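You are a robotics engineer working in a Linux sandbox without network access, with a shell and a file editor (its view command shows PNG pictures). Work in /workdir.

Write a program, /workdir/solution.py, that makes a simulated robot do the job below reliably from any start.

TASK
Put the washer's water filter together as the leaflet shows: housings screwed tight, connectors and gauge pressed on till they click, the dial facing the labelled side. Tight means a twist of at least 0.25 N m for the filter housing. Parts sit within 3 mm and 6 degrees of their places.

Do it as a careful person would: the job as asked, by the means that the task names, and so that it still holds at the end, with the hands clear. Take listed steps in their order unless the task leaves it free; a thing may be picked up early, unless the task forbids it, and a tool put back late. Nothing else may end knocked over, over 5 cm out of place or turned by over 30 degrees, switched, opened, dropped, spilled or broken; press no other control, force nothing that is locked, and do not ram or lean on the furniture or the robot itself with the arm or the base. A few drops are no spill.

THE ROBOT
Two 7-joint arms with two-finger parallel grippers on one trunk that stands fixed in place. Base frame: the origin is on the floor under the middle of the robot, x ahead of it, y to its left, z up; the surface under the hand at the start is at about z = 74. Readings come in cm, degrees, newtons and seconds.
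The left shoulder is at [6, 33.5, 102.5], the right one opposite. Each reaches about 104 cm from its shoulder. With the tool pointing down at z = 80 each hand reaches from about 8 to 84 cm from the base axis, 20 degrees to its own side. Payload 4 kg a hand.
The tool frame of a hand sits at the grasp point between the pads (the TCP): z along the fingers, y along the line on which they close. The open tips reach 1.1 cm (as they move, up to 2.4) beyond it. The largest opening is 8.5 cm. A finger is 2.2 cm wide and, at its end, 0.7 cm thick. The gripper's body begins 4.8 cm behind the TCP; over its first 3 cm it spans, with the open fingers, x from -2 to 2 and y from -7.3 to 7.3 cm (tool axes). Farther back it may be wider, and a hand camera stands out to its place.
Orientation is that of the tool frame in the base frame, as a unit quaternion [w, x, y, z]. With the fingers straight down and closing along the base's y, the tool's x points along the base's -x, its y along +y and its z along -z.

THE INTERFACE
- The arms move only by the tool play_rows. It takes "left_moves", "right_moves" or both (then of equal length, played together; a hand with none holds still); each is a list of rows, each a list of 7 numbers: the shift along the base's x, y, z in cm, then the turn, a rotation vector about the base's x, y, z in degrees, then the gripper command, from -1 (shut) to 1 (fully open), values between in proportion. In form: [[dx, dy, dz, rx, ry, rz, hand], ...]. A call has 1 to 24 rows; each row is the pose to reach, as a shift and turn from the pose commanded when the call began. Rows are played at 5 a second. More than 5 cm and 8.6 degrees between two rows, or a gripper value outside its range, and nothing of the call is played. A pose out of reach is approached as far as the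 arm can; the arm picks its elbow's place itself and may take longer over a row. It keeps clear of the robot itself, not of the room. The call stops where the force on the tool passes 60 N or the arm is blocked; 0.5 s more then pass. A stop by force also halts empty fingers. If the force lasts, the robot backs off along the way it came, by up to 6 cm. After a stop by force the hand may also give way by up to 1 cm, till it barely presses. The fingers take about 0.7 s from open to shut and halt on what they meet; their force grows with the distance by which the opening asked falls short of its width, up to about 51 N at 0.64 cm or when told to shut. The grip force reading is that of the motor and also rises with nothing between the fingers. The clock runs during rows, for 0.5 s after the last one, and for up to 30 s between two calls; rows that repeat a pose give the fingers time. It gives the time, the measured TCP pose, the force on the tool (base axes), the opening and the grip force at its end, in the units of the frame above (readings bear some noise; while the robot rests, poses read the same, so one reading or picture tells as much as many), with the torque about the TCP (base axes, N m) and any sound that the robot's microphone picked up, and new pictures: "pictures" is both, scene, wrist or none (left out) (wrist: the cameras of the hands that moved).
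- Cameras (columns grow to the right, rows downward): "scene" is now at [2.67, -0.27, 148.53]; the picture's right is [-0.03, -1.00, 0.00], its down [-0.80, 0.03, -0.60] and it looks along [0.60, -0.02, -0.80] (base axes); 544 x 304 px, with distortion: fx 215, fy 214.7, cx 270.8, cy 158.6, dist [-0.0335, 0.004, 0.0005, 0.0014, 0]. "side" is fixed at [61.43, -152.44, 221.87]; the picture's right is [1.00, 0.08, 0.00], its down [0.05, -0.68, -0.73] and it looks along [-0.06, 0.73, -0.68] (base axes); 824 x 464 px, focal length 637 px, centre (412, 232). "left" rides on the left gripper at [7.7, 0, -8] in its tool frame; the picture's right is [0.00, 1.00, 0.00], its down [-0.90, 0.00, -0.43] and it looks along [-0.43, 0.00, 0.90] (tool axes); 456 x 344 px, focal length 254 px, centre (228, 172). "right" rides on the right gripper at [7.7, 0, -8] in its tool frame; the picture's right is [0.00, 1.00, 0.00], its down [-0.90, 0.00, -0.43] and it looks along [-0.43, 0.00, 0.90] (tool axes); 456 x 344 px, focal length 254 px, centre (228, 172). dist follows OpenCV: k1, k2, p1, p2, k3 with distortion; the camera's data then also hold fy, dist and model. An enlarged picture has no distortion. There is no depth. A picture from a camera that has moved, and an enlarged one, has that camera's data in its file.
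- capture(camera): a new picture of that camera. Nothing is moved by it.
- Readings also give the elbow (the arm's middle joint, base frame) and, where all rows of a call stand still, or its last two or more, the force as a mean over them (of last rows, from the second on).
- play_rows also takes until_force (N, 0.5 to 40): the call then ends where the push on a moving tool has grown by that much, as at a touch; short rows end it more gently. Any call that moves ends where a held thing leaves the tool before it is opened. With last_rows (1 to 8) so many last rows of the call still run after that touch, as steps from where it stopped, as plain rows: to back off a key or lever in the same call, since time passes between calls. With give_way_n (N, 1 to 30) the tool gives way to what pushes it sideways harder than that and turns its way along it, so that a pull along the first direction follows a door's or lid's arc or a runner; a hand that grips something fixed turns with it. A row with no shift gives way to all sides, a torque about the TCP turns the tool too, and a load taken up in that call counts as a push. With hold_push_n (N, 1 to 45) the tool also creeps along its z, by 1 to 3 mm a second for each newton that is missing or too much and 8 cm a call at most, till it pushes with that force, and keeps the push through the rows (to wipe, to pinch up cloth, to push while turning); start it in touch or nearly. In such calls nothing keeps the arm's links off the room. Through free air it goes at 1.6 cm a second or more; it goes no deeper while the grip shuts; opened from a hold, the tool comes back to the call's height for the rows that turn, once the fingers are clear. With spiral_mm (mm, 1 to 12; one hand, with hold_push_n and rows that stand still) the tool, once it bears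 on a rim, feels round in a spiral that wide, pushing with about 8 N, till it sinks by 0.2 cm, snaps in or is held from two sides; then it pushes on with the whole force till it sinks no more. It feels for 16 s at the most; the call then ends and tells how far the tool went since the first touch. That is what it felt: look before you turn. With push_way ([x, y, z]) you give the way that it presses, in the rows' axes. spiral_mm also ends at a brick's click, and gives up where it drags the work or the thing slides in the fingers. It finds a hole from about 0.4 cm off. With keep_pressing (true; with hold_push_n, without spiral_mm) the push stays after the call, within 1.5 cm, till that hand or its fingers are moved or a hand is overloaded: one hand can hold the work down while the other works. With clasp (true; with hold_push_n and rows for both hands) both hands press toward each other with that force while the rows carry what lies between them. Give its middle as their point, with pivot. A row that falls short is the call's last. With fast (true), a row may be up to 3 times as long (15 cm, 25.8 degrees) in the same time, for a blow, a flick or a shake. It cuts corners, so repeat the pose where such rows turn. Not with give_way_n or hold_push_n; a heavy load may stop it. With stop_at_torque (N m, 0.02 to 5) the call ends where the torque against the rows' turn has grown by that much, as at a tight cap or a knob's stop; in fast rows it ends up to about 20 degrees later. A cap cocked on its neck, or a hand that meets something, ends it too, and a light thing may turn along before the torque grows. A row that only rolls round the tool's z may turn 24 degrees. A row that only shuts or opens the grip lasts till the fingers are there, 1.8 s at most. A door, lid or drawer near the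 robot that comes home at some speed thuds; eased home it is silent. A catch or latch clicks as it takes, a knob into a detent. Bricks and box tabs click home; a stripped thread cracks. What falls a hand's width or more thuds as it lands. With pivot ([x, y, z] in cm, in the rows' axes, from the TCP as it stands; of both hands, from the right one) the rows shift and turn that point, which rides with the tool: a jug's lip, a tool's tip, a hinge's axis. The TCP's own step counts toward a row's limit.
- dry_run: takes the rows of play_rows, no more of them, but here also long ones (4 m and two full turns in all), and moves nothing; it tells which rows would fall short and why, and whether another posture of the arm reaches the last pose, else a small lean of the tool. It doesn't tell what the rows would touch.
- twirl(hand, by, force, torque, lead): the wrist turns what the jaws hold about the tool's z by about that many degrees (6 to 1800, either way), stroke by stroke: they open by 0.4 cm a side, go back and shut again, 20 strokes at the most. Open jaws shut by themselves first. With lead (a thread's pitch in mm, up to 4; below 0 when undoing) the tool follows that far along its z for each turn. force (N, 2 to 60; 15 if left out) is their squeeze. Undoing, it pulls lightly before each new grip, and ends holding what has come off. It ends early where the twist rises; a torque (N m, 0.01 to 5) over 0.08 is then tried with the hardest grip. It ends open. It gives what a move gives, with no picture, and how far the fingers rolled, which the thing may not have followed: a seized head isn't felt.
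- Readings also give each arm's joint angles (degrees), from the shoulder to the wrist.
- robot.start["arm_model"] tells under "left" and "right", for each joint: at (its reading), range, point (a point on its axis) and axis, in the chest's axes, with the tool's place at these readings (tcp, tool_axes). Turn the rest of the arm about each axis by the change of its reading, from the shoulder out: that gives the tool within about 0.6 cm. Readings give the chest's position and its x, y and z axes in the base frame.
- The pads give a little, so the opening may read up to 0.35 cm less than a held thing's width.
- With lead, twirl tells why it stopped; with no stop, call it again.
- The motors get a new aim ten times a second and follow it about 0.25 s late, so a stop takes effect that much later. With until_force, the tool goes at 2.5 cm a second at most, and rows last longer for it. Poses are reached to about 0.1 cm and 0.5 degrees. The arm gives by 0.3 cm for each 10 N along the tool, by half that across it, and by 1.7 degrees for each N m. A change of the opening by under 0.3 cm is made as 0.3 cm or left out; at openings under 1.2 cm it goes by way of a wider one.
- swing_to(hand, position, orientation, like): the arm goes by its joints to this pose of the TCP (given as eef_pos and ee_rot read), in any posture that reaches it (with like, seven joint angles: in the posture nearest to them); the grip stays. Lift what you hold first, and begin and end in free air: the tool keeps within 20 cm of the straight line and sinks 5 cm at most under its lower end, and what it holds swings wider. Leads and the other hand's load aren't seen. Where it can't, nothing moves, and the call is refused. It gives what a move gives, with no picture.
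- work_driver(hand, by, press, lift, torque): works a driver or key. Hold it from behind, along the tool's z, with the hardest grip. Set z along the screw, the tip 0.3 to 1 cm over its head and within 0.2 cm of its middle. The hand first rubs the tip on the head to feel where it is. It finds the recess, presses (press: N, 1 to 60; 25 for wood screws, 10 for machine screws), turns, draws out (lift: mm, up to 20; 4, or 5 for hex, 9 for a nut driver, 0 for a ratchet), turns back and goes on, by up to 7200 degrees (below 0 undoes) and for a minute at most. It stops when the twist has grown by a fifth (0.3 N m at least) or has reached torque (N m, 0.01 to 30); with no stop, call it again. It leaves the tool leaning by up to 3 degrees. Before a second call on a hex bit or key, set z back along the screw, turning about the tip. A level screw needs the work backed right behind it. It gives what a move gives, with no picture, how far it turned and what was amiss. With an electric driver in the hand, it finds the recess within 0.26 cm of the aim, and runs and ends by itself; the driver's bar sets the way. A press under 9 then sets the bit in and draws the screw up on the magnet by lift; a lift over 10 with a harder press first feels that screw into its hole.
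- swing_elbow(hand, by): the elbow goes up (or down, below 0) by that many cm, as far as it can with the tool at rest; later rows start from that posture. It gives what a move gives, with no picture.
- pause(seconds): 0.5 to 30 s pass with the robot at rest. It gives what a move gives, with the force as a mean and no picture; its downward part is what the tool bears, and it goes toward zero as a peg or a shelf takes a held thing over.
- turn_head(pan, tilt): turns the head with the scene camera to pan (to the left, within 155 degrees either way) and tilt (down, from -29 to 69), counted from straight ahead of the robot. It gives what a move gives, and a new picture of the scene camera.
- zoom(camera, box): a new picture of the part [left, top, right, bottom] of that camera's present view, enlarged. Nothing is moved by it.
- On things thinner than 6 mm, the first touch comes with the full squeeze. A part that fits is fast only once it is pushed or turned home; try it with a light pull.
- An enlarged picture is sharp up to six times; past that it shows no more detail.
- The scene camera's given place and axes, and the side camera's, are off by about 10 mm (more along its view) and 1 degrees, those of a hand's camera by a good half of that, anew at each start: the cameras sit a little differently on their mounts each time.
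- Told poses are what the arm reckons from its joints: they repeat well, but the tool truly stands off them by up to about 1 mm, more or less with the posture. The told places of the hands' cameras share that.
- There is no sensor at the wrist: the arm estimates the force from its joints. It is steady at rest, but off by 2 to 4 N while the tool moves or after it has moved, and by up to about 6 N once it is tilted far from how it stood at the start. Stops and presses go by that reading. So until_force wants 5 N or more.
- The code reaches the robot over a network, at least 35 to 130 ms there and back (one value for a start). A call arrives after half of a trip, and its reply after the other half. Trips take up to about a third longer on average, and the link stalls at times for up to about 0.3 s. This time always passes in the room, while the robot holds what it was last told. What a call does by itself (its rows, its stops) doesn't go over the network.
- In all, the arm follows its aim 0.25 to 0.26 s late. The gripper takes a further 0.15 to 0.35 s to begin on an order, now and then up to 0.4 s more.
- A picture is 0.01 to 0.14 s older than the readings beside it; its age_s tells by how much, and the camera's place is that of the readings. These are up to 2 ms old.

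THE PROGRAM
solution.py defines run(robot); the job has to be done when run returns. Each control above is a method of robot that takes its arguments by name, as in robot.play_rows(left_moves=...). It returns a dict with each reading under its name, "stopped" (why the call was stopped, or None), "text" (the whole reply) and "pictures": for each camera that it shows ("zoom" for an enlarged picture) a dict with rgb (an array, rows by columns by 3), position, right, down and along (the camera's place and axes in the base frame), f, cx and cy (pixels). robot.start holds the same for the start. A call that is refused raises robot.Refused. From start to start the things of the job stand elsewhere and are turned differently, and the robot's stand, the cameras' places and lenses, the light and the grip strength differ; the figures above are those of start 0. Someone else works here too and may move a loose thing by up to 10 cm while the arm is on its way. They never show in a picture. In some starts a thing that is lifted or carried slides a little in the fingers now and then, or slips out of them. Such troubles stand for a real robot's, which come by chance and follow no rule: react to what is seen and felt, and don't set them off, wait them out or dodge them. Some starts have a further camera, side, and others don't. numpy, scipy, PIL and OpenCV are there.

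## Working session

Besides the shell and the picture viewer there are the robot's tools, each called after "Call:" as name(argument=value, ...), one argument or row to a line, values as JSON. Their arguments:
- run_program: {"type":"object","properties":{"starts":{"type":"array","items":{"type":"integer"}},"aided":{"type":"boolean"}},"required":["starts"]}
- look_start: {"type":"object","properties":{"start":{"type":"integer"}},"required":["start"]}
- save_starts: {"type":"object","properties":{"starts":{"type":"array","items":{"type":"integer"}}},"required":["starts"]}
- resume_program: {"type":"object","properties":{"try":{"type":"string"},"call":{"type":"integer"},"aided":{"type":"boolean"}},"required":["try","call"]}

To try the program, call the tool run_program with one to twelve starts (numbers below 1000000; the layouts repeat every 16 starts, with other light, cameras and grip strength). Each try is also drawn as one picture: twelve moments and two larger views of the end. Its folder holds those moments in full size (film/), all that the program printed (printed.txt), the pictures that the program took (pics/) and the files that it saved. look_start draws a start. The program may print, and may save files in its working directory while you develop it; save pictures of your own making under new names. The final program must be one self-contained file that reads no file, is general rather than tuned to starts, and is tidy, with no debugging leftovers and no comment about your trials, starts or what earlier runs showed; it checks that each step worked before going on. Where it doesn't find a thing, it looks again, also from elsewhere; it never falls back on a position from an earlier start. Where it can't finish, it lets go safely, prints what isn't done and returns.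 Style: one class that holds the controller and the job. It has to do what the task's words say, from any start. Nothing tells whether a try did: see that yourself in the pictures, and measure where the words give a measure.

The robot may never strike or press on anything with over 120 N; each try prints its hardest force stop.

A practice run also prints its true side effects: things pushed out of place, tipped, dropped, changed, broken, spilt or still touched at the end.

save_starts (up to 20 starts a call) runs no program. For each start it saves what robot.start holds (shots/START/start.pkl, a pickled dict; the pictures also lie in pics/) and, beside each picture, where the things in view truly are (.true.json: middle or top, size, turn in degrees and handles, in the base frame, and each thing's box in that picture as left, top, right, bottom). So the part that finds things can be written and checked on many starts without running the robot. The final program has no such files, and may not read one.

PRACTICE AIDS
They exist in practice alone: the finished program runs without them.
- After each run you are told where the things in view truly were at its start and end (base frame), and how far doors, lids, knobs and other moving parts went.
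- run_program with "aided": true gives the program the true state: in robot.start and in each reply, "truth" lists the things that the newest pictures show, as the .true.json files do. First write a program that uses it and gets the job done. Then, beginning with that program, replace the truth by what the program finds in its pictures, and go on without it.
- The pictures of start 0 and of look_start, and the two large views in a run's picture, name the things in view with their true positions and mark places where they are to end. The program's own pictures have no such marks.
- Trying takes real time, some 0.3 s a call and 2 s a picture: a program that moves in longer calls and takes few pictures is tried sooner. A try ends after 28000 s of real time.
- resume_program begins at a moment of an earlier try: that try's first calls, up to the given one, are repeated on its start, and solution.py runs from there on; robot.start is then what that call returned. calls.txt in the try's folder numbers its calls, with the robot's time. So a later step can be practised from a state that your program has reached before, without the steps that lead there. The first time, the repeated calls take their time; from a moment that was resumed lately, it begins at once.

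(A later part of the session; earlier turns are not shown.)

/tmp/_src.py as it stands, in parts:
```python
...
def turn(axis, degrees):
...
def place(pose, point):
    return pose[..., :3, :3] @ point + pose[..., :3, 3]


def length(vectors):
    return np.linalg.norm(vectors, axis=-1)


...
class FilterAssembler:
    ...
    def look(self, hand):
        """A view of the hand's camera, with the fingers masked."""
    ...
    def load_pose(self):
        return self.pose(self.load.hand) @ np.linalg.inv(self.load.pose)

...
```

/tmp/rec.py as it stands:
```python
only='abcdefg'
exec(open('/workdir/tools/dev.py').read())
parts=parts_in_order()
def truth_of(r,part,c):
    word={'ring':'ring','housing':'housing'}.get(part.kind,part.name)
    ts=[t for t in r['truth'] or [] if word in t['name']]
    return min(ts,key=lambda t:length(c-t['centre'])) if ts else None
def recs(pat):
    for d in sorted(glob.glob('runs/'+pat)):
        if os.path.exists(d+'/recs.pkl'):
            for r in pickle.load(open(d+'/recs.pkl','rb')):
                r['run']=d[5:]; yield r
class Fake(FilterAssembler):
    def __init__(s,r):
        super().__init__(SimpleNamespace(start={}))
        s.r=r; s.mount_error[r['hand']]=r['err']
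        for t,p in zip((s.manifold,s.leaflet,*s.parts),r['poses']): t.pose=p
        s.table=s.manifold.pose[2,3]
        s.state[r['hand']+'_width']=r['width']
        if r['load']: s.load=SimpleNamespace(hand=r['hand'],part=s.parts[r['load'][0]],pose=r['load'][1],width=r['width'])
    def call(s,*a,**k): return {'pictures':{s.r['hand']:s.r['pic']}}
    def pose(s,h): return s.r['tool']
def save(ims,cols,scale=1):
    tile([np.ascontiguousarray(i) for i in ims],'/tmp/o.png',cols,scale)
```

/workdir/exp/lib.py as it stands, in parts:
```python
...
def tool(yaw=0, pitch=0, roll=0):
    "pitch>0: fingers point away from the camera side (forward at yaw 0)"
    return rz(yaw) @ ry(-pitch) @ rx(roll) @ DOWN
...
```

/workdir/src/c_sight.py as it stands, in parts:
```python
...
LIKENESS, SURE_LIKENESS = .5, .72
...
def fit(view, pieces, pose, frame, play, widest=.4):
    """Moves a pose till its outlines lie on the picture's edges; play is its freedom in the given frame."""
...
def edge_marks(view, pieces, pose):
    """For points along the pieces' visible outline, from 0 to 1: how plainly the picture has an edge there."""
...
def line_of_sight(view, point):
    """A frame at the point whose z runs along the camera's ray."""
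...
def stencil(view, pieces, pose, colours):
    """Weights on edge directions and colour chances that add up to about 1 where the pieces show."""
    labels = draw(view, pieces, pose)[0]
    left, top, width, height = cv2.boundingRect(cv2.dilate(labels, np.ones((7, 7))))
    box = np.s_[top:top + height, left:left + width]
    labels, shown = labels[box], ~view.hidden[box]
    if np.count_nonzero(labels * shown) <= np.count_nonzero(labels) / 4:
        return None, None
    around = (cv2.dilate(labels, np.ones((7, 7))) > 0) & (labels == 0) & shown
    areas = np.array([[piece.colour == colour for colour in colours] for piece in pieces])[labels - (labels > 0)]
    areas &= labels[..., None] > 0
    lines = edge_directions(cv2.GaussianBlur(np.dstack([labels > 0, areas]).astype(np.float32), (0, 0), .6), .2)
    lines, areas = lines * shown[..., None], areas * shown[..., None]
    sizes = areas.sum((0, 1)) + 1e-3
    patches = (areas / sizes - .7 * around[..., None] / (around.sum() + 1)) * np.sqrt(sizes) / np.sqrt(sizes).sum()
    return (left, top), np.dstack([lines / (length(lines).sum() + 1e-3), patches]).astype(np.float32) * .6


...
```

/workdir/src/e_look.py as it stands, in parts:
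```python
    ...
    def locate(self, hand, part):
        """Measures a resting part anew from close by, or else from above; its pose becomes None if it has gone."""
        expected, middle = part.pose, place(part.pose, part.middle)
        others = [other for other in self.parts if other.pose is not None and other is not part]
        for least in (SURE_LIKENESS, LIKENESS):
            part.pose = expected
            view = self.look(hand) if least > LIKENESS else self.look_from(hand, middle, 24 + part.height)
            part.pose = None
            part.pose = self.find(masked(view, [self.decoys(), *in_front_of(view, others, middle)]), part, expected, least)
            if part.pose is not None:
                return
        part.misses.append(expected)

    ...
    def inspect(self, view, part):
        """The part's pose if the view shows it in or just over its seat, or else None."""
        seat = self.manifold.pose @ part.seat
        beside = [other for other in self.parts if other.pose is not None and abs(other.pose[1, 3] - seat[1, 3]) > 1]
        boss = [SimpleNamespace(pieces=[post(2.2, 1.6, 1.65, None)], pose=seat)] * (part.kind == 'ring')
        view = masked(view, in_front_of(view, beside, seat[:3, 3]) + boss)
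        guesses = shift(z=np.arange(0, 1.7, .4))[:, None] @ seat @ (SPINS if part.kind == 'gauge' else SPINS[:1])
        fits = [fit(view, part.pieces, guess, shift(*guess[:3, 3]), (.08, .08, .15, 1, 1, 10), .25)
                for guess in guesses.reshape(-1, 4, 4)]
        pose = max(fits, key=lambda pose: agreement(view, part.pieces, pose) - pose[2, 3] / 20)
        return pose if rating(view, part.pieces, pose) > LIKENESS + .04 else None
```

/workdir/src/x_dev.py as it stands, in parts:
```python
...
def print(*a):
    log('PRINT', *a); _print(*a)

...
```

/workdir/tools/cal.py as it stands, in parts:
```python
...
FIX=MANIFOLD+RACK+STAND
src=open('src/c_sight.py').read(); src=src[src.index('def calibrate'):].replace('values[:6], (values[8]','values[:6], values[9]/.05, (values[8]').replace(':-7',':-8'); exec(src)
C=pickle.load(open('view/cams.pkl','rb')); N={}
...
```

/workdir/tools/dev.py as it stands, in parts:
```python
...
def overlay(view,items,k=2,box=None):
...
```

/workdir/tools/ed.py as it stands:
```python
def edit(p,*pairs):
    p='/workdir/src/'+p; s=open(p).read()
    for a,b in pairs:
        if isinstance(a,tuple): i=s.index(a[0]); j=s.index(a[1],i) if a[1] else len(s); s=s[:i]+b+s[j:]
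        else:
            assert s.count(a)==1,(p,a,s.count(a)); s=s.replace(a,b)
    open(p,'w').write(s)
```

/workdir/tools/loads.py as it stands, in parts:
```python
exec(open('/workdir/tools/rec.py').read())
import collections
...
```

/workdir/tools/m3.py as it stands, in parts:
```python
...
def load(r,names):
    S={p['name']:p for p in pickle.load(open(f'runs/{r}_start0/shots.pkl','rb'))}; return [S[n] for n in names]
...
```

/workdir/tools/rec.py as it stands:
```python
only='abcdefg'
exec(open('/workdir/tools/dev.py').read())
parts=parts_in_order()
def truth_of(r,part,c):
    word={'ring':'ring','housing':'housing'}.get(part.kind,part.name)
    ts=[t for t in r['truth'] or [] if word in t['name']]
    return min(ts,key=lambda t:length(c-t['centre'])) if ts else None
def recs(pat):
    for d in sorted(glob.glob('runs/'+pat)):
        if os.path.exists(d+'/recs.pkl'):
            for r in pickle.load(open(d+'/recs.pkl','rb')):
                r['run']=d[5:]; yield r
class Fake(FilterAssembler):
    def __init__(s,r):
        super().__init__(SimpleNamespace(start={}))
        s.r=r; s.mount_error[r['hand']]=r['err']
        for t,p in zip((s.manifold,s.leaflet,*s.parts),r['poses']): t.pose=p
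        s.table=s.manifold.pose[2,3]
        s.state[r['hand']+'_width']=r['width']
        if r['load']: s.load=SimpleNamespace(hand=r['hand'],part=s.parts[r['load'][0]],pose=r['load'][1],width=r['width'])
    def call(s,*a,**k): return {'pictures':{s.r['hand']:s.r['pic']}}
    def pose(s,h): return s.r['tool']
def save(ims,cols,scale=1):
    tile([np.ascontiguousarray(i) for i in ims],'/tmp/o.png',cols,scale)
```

View /tmp/o.png

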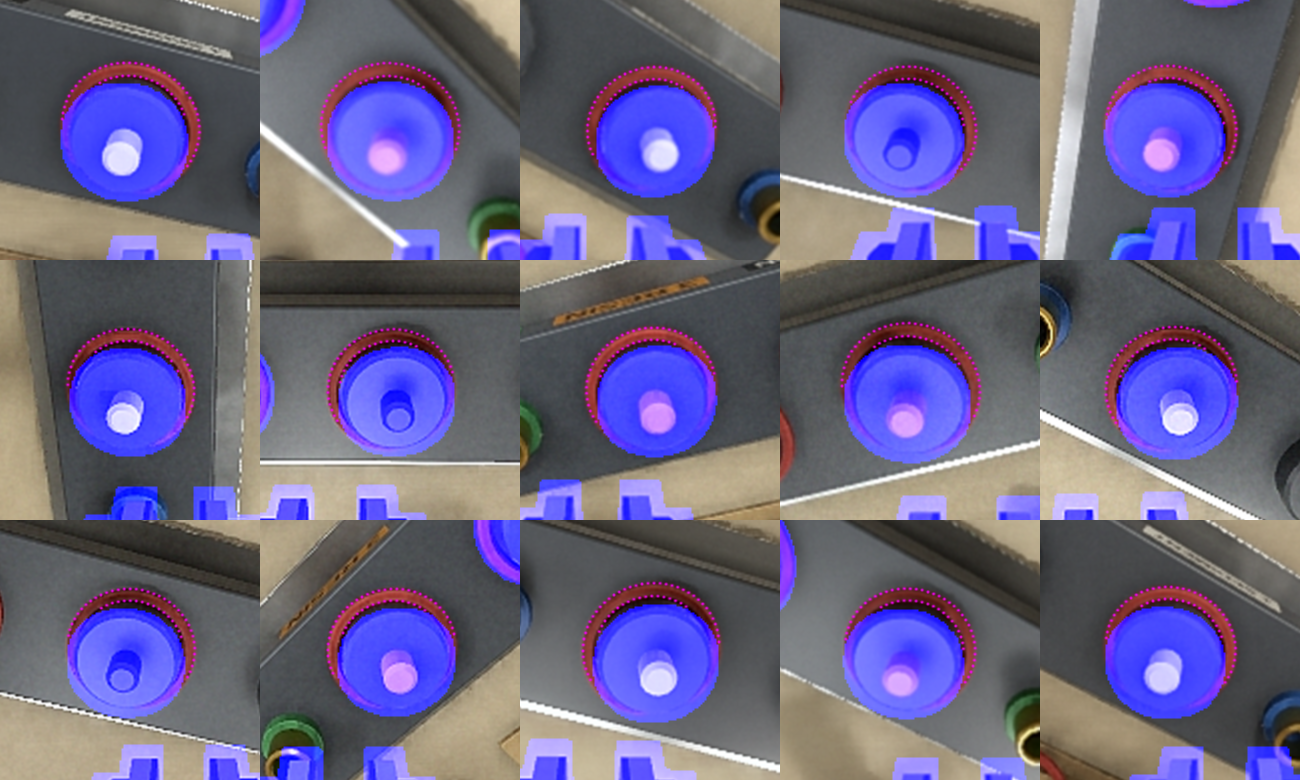

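```bash
cd /workdir && cat > /tmp/e.py <<'EOF'
exec(open('/workdir/tools/ed.py').read())
edit('c_sight.py',
('''    if np.count_nonzero(labels * shown) <= np.count_nonzero(labels) / 4:
        return None, None
''','''    if np.count_nonzero(labels * shown) <= np.count_nonzero(labels) / 8:
        return None, None
'''),
('''    lines, areas = lines * shown[..., None], areas * shown[..., None]
''','''    if length(lines)[shown].sum() < length(lines).sum() / 4:
        return None, None
    lines, areas = lines * shown[..., None], areas * shown[..., None]
'''))
edit('e_look.py',('> LIKENESS + .04 else','> LIKENESS else'))
EOF
python /tmp/e.py; for s in 0 2; do echo == $s; awk '/PLAN gauge/{f=1} f' runs/024_start$s/log.txt | cut -c1-200; done
```

```text
== 0
[452 t=995] PLAN gauge at [41.32 -5.48 74.98] tilt 90 err [-0.1 right hold 10 w 4.19 seat 2.0s
[455 t=1000]  locate at [41.5  -5.43 74.97] tilt 90 err [ 0.   -0.03 -0.03] true tilt 90
[459 t=1006]  take w 4.19 gf 50.3 off [ 0.05 -0.02  0.05 -0.03 -0.18 -0.37] F [0.4, 0.1, -1.9]
[464 t=1014]  load change [-0.    0.06 -0.08  0.31 -0.06  0.01] 6] tilt 0 err [-0.01  0.1  -0.04] true tilt 6 agree 0.61 w 4.16
[464 t=1014]  seat [ 56.05 -22.25  76.79] [ 0.17 -0.03]
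[467 t=1019]    STOP row 8 (right hand): touch [] z 84.05 F [1.8, 2.3, -1.6] T [-0.36, 0.21, 0.2] {}
[468 t=1020]    STOP row 4 (right hand): touch [] z 84.05 F [2.2, 1.9, -1.5] T [-0.24, 0.23, 0.23] {}
[468 t=1020]  feel left 1.5
[471 t=1023]    STOP row 5 (right hand): touch [] z 84.04 F [1.5, 3.2, -1.3] T [-0.56, 0.19, 0.09] {}
[472 t=1024]    STOP row 3 (right hand): touch [] z 84.03 F [1.3, 3.1, -1.1] T [-0.48, 0.17, 0.13] {}
[472 t=1024]  feel left 1.48
[475 t=1028]    STOP row 5 (right hand): touch [] z 84.04 F [0.9, 3.2, -1.6] T [-0.32, 0.09, 0.17] {}
[476 t=1029]    STOP row 3 (right hand): touch [] z 84.05 F [0.8, 3.2, -0.8] T [-0.48, 0.11, 0.04] {}
[476 t=1029]  feel left 1.5
[479 t=1032]    STOP row 5 (right hand): touch [] z 84.03 F [1.2, 4.1, -1.4] T [-0.25, 0.08, 0.01] {}
[480 t=1033]    STOP row 3 (right hand): touch [] z 84.03 F [1.1, 3.6, -1.1] T [-0.33, 0.07, 0.04] {}
[480 t=1033]  feel left 1.47
[483 t=1036]    STOP row 5 (right hand): touch [] z 84.07 F [0.8, 2.7, -2.1] T [-0.3, 0.07, 0.05] {}
[484 t=1038]    STOP row 4 (right hand): touch [] z 84.06 F [0.7, 2.8, -1.9] T [-0.3, 0.12, 0.01] {}
[484 t=1038]  feel left 1.51
[487 t=1041]    STOP row 5 (right hand): touch [] z 84.05 F [1.2, 1.8, -2.0] T [-0.21, 0.15, 0.16] {}
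[488 t=1042]    STOP row 3 (right hand): touch [] z 84.04 F [1.3, 2.0, -2.3] T [-0.34, 0.16, 0.24] {}
[488 t=1042]  feel left 1.49
[491 t=1045]    STOP row 5 (right hand): touch [] z 84.06 F [1.7, 2.0, -1.8] T [-0.32, 0.29, 0.08] {}
[492 t=1047]    STOP row 4 (right hand): touch [] z 84.05 F [1.6, 1.8, -1.6] T [-0.36, 0.23, 0.1] {}
[492 t=1047]  feel left 1.5
[495 t=1048]  load change [-0.01 -0.01  0.01 -0.05  0.02  0.  ] 2] tilt 0 err [-0.02  0.09 -0.08] true tilt 9 agree 0.57 w 4.16
[495 t=1048]  seat [ 56.06 -22.25  76.79] [ 0.18 -0.03]
[498 t=1052]    STOP row 8 (right hand): touch [] z 84.03 F [2.1, 0.7, -0.9] T [-0.38, 0.23, 0.22] {}
[499 t=1054]    STOP row 3 (right hand): touch [] z 84.03 F [1.9, 1.2, -0.7] T [-0.46, 0.43, 0.11] {}
[499 t=1054]  feel left 1.48
[502 t=1057]    STOP row 5 (right hand): touch [] z 84.03 F [1.2, 2.9, -1.4] T [-0.41, 0.19, 0.2] {}
[503 t=1058]    STOP row 3 (right hand): touch [] z 84.01 F [1.0, 2.8, -0.9] T [-0.41, 0.23, 0.16] {}
[503 t=1058]  feel left 1.46
[506 t=1061]    STOP row 5 (right hand): touch [] z 84.04 F [1.0, 2.9, -1.8] T [-0.37, 0.12, -0.08] {}
[507 t=1062]    STOP row 3 (right hand): touch [] z 84.04 F [1.0, 2.3, -1.5] T [-0.25, 0.22, 0.2] {}
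[507 t=1062]  feel left 1.49
[510 t=1066]    STOP row 6 (right hand): touch [] z 84.02 F [2.0, 3.2, -1.7] T [-0.32, 0.25, 0.24] {}
[511 t=1067]    STOP row 3 (right hand): touch [] z 84.03 F [1.5, 2.8, -1.0] T [-0.39, 0.22, 0.13] {}
[511 t=1067]  feel left 1.48
[514 t=1070]    STOP row 5 (right hand): touch [] z 84.04 F [1.1, 2.2, -1.0] T [-0.42, 0.15, 0.1] {}
[515 t=1071]    STOP row 3 (right hand): touch [] z 84.04 F [0.9, 2.3, -1.1] T [-0.37, 0.12, -0.03] {}
[515 t=1071]  feel left 1.5
[518 t=1074]    STOP row 6 (right hand): touch [] z 84.02 F [1.9, 2.1, -1.7] T [-0.46, 0.07, 0.25] {}
[519 t=1076]    STOP row 3 (right hand): touch [] z 84.01 F [1.3, 2.0, -1.6] T [-0.26, 0.15, 0.13] {}
[519 t=1076]  feel left 1.46
[523 t=1081]    STOP  ['heard: thud'] z 82.52 F [1.4, 2.0, -0.9] T [-0.29, 0.11, 0.04] {}
[529 t=1092]  inspect None NONE
PRINT Looking again, as the gauge is not in its port.
[535 t=1098]  inspect None NONE
[545 t=1104] stock: leaflet [76.65 -3.32 74.3 ] missing []
[545 t=1104] PLAN gauge at [ 61.61 -29.65  74.98] tilt 90 err [- right hold 5 w 4.19 seat 2.0s
[548 t=1112]  locate at [ 61.7  -29.6   74.97] tilt 90 err [-0.   -0.   -0.03] true tilt 90
[552 t=1119]  take w 4.19 gf 51.0 off [-0.02  0.03  0.04 -0.03 -0.31 -0.05] F [0.6, 3.2, -2.4]
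[556 t=1126]  load change [-0.04  0.08  0.01  0.79  0.17 -0.  ] 6] tilt 1 err [ 0.06  0.03 -0.04] true tilt 0 agree 0.75 w 4.19
[556 t=1126]  seat [ 56.03 -22.17  76.77] [0.15 0.05]
[566 t=1142]  inspect (array([0.03, 0.05, 0.13]), np.float64(0.62)) at [ 55.95 -22.17  80.24] tilt 1 err [-0.05  0.03  0.04] true tilt 0 yaw 105.1 dial 0.037783375314861464
[571 t=1154]  take w 1.98 gf 50.7 off [-0.03  0.   -0.03 -0.11 -0.02 -0.39] F [-0.3, 0.6, -0.6]
[579 t=1166]  inspect (array([0.05, 0.03, 0.03]), np.float64(0.7)) at [ 55.98 -22.19  80.15] tilt 0 err [-0.02  0.01 -0.05] true tilt 0 yaw 175.7 dial 0.10831234256926953
[583 t=1177]    STOP  ['heard: snap'] z 85.8 F [-10.9, -3.1, 44.0] T [-0.29, 0.47, 0.02] {'hold_push_n': 45.0}
[588 t=1183]  inspect (array([ 0.1 , -0.  , -0.09]), np.float64(0.69)) at [ 56.02 -22.23  80.02] tilt 0 err [ 0.02 -0.03 -0.08] true tilt 0 yaw -178.5 dial 0.1297229219143577
[588 t=1183]  inspect (array([ 0.1 , -0.  , -0.09]), np.float64(0.69)) at [ 56.02 -22.23  80.02] tilt 0 err [ 0.02 -0.03 -0.08] true tilt 0 yaw -178.5 dial 0.1297229219143577
PRINT The filter is put together.
[592 t=1191] end
== 2
[424 t=964] PLAN gauge at [ 85.67 -38.94  74.96] tilt 90 err [  right hold 10 w 4.19 seat 1.7s
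[427 t=971]  locate at [ 85.59 -38.91  74.96] tilt 90 err [-0.01 -0.01 -0.04] true tilt 90
[431 t=977]  take w 4.19 gf 49.6 off [ 0.02  0.04  0.05 -0.07 -0.27 -0.03] F [-0.6, 0.0, 3.2]
[435 t=984]  load change [ 0.1   0.01 -0.12  0.   -0.05 -0.01] 9] tilt 0 err [ 0.04  0.04 -0.01] true tilt 5 agree 0.68 w 4.16
[435 t=984]  seat [ 61.01 -27.15  76.74] [ 0.06 -0.02]
[438 t=988]    STOP row 8 (right hand): touch [] z 84.03 F [-1.2, 2.3, 2.8] T [-0.48, -0.15, -0.1] {}
[439 t=989]    STOP row 4 (right hand): touch [] z 84.04 F [-0.1, 0.7, 3.6] T [-0.37, 0.07, 0.18] {}
[439 t=989]  feel left 1.55
[442 t=992]    STOP row 6 (right hand): touch [] z 84.02 F [0.0, 1.3, 3.3] T [-0.5, 0.1, 0.23] {}
[443 t=994]    STOP row 4 (right hand): touch [] z 84.02 F [-0.9, 0.8, 4.4] T [-0.53, 0.09, 0.17] {}
[443 t=994]  feel left 1.53
[446 t=997]    STOP row 5 (right hand): touch [] z 84.08 F [0.6, 0.2, 3.8] T [-0.46, 0.08, 0.27] {}
[447 t=998]    STOP row 4 (right hand): touch [] z 84.06 F [-0.5, -0.2, 4.2] T [-0.44, 0.06, 0.06] {}
[447 t=998]  feel left 1.57
[450 t=1001]    STOP row 5 (right hand): touch [] z 84.03 F [0.0, 1.8, 4.2] T [-0.58, 0.18, 0.2] {}
[451 t=1002]    STOP row 4 (right hand): touch [] z 84.03 F [0.0, 1.8, 4.5] T [-0.52, 0.26, 0.26] {}
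[451 t=1002]  feel left 1.54
[454 t=1006]    STOP row 6 (right hand): touch [] z 84.04 F [0.4, 0.2, 3.2] T [-0.39, 0.04, 0.19] {}
[455 t=1007]    STOP row 4 (right hand): touch [] z 84.06 F [0.2, 0.5, 3.2] T [-0.42, 0.16, 0.12] {}
[455 t=1007]  feel left 1.57
[458 t=1010]    STOP row 6 (right hand): touch [] z 83.98 F [-2.4, 0.5, 3.2] T [-0.41, -0.11, 0.0] {}
[459 t=1012]    STOP row 4 (right hand): touch [] z 83.97 F [-1.8, 1.9, 3.3] T [-0.5, -0.15, -0.1] {}
[459 t=1012]  feel left 1.48
[463 t=1016]    STOP  ['heard: thud'] z 82.47 F [-0.7, 1.3, 2.9] T [-0.51, -0.13, 0.08] {}
[469 t=1028]  inspect None NONE
PRINT Looking again, as the gauge is not in its port.
[475 t=1034]  inspect None NONE
[485 t=1040] stock: leaflet [87.57 -4.16 74.25] missing []
[485 t=1040] PLAN gauge at [ 60.97 -32.    74.96] tilt 90 err [  right hold 5 w 4.19 seat 2.7s
[488 t=1052]  locate at [ 60.08 -31.12  76.42] tilt 103 err [-0.02 -0.12  0.12] true tilt 115
[488 t=1052] PLAN gauge at [ 60.08 -31.12  76.42] tilt 103 err [ right hold 9 w 4.19 seat 2.1s
[491 t=1057]  locate at [ 60.07 -30.99  76.14] tilt 112 err [-0.03  0.01 -0.16] true tilt 115
[496 t=1065]  take w 4.28 gf 48.7 off [ 0.03  0.01  0.06 -0.37 -0.14  0.32] F [-0.2, 0.7, 2.0]
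[501 t=1073]  load change [-0.06  0.05 -0.07  0.08  0.05  0.02] 4] tilt 0 err [ 0.04  0.11 -0.06] true tilt 4 agree 0.75 w 4.28
[501 t=1073]  seat [ 61.   -27.15  76.73] [ 0.05 -0.02]
[511 t=1090]  inspect (array([ 0.02, -0.11,  0.03]), np.float64(0.72)) at [ 61.01 -27.23  80.13] tilt 1 err [ 0.01 -0.03 -0.07] true tilt 0 yaw -99.2 dial 0.0
[517 t=1103]  take w 2.0 gf 50.6 off [-0.05 -0.02 -0.01  0.01  0.11  0.35] F [0.3, 1.1, 1.7]
[526 t=1119]  inspect (array([ 0.05,  0.01, -0.05]), np.float64(0.72)) at [ 61.07 -27.14  80.05] tilt 1 err [ 0.07 -0.04 -0.15] true tilt 0 yaw 179.7 dial 0.10075566750629723
[530 t=1129]    STOP  ['heard: snap'] z 85.75 F [-11.3, -3.0, 45.3] T [-0.14, 0.36, 0.14] {'hold_push_n': 45.0}
[535 t=1135]  inspect (array([ 0.05, -0.04, -0.15]), np.float64(0.72)) at [ 61.05 -27.18  79.95] tilt 0 err [ 0.05  0.02 -0.15] true tilt 0 yaw -179.7 dial 0.10075566750629723
[535 t=1135]  inspect (array([ 0.05, -0.04, -0.15]), np.float64(0.72)) at [ 61.05 -27.18  79.95] tilt 0 err [ 0.05  0.02 -0.15] true tilt 0 yaw -179.7 dial 0.10075566750629723
PRINT The filter is put together.
[539 t=1144] end
```

```bash
cd /workdir && cat tools/loads.py; grep -h "load change" runs/024_start*/log.txt | awk '{for(i=1;i<=NF;i++) if($i=="true") t=$(i+2); for(i=1;i<=NF;i++) if($i=="tilt" && $(i-1)!="true") m=$(i+1); if (t!="" && (t-m>2 || m-t>2)) print}' | cut -c1-170; cat > /tmp/t4.py <<'EOF'
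exec(open('/workdir/tools/rec.py').read())
ims=[]
for r in recs('024*'):
    if r['tag']!='load gauge': continue
    f=Fake(r); g=f.load.part; v=f.look(r['hand']); T=f.load_pose(); tool=r['tool']
    t=truth_of(r,g,place(T,g.middle)); row=[]
    for a in range(-12,13,3):
        P=tool@turn('y',a)@np.linalg.inv(tool)@T
        Q=fit(v,g.pieces,P,line_of_sight(v,tool[:3,3]),(.1,.1,.01,1,.2,.2),.2); m=edge_marks(v,g.pieces,Q); row.append(np.sum(m-.45)/300)
    print(r['run'],r['call'],'true tilt',t['tilt'],np.array(row))
    ims.append(overlay(v,[(g.pieces,T)],1,(place(T,g.middle),260)))
save(ims[:15],5)
EOF
python /tmp/t4.py
```

```text
exec(open('/workdir/tools/rec.py').read())
import collections
rng=np.random.default_rng(0); E=collections.defaultdict(list); t0=time.time(); n=0
for k,r in enumerate(recs(sys.argv[1])):
    if r['tag'].startswith('load') and r['load'] and k%2==int(sys.argv[2]):
        f=Fake(r); part=f.load.part; P=f.load_pose(); tool=r['tool']; c=place(P,part.middle); t=truth_of(r,part,c)
        if t is None or length(c-t['centre'])>3: continue
        if length(c-t['centre'])>.25 or min(abs(tilt(P)-t['tilt']),abs(180-tilt(P)-t['tilt']))>2.5:
            f.measure_load(); Q=f.load_pose(); print('real',r['run'],r['call'],part.kind,c-t['centre'],'->',place(Q,part.middle)-t['centre'],round(tilt(Q)),t['tilt']); continue
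        if part.kind in('ring','cartridge','connector') and rng.random()<.5: continue
        for mode in ('none','slide'):
            dz,ang=(0,0) if mode=='none' else (rng.uniform(.2,1.2),rng.uniform(-2,2))
            f.load.pose=np.linalg.inv(shift(z=dz)@tool@turn('y',ang)@np.linalg.inv(tool)@P)@tool
            v=f.measure_load(); Q=f.load_pose(); n+=1
            e=length((Q-P)[:2,3]); a=np.degrees(np.arccos(min(1,Q[:3,2]@P[:3,2])))
            E[part.kind,mode].append((e,abs((Q-P)[2,3]),a))
            if e>.35 or a>3.5: print(r['run'],r['call'],part.name,mode,round(dz,1),round(ang),'err',(Q-P)[:3,3],round(a,1))
            seat=f.manifold.pose@part.seat
            if mode=='none' and length((P-seat)[:2,3])<1:
                S=f.seat_seen(v,part); true_seat=np.round(f.manifold.pose[:2,3])+[0,part.seat[1,3]]
                rel=(place(Q,part.middle)-S[:3,3])[:2]-(np.array(t['centre'])[:2]-true_seat); rel0=(c-seat[:3,3])[:2]-(np.array(t['centre'])[:2]-true_seat)
                E[part.kind,'rel new/blind'].append((length(rel),length(rel0),0))
for k in sorted(E): print(k,len(E[k]),'mean',np.mean(E[k],0),'max',np.max(E[k],0))
print((time.time()-t0)/n)
[464 t=1014]  load change [-0.    0.06 -0.08  0.31 -0.06  0.01] 6] tilt 0 err [-0.01  0.1  -0.04] true tilt 6 agree 0.61 w 4.16
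[495 t=1048]  load change [-0.01 -0.01  0.01 -0.05  0.02  0.  ] 2] tilt 0 err [-0.02  0.09 -0.08] true tilt 9 agree 0.57 w 4.16
[436 t=990]  load change [-0.06  0.03 -0.11 -0.46 -0.34  0.04]  tilt 90 err [-0.15  0.05  0.22] true tilt 86 agree 0.61 w 4.22
[53 t=84]  load change [ 0.07  0.08 -0.03  0.21 -0.01  0.01] 04] tilt 0 err [0.02 0.11 0.14] true tilt 178 agree 0.83 w 1.37
[171 t=250]  load change [ 0.09 -0.04  0.03 -0.01 -0.71 -0.  ]  tilt 1 err [ 0.04  0.   -0.06] true tilt 179 agree 0.74 w 3.73
[326 t=805]  load change [-0.01  0.   -0.01  0.07 -0.05 -0.  ]  tilt 0 err [ 0.03  0.04 -0.07] true tilt 179 agree 0.81 w 1.4
[435 t=984]  load change [ 0.1   0.01 -0.12  0.   -0.05 -0.01] 9] tilt 0 err [ 0.04  0.04 -0.01] true tilt 5 agree 0.68 w 4.16
[501 t=1073]  load change [-0.06  0.05 -0.07  0.08  0.05  0.02] 4] tilt 0 err [ 0.04  0.11 -0.06] true tilt 4 agree 0.75 w 4.28
[141 t=212]  load change [-0.07 -0.24 -0.1  -2.04  0.55  0.02]  tilt 2 err [-0.07 -0.05 -0.02] true tilt 180 agree 0.6 w 3.64
024_start0 464 true tilt 6 [0.1  0.11 0.11 0.11 0.1  0.1  0.07 0.05 0.  ]
024_start0 495 true tilt 9 [0.1  0.1  0.11 0.1  0.07 0.07 0.05 0.03 0.03]
024_start0 556 true tilt 0 [ 0.06  0.14  0.16  0.2   0.18  0.17  0.06  0.02 -0.04]
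024_start11 382 true tilt 90 [-0.1  -0.1   0.03  0.06  0.08  0.08 -0.   -0.08 -0.09]
024_start11 401 true tilt 1 [0.17 0.17 0.18 0.16 0.14 0.14 0.11 0.09 0.06]
024_start12 449 true tilt 0 [0.15 0.18 0.19 0.2  0.2  0.15 0.13 0.12 0.06]
024_start13 436 true tilt 86 [-0.05 -0.03  0.02  0.08  0.09  0.07 -0.03 -0.1  -0.09]
024_start13 455 true tilt 1 [-0.12  0.1   0.16  0.17  0.16  0.14  0.11  0.08  0.05]
024_start14 403 true tilt 90 [-0.07 -0.07 -0.06  0.09  0.15  0.16  0.14  0.03 -0.09]
024_start14 419 true tilt 1 [0.16 0.18 0.2  0.19 0.18 0.15 0.11 0.1  0.02]
024_start15 404 true tilt 0 [0.11 0.12 0.13 0.11 0.11 0.1  0.07 0.03 0.04]
024_start2 435 true tilt 5 [0.11 0.12 0.16 0.13 0.14 0.12 0.1  0.08 0.08]
024_start2 501 true tilt 4 [0.16 0.18 0.2  0.2  0.19 0.17 0.14 0.11 0.1 ]
024_start4 429 true tilt 90 [-0.06 -0.04  0.04  0.13  0.15  0.14  0.06  0.02 -0.1 ]
024_start4 448 true tilt 0 [-0.13  0.15  0.18  0.21  0.21  0.15  0.08  0.06  0.04]
024_start8 405 true tilt 0 [0.16 0.17 0.19 0.2  0.18 0.16 0.14 0.1  0.04]
024_start9 509 true tilt 90 [-0.08  0.09  0.1   0.14  0.15  0.15  0.09  0.07 -0.08]
024_start9 527 true tilt 0 [0.19 0.21 0.25 0.24 0.21 0.19 0.16 0.06 0.04]
```

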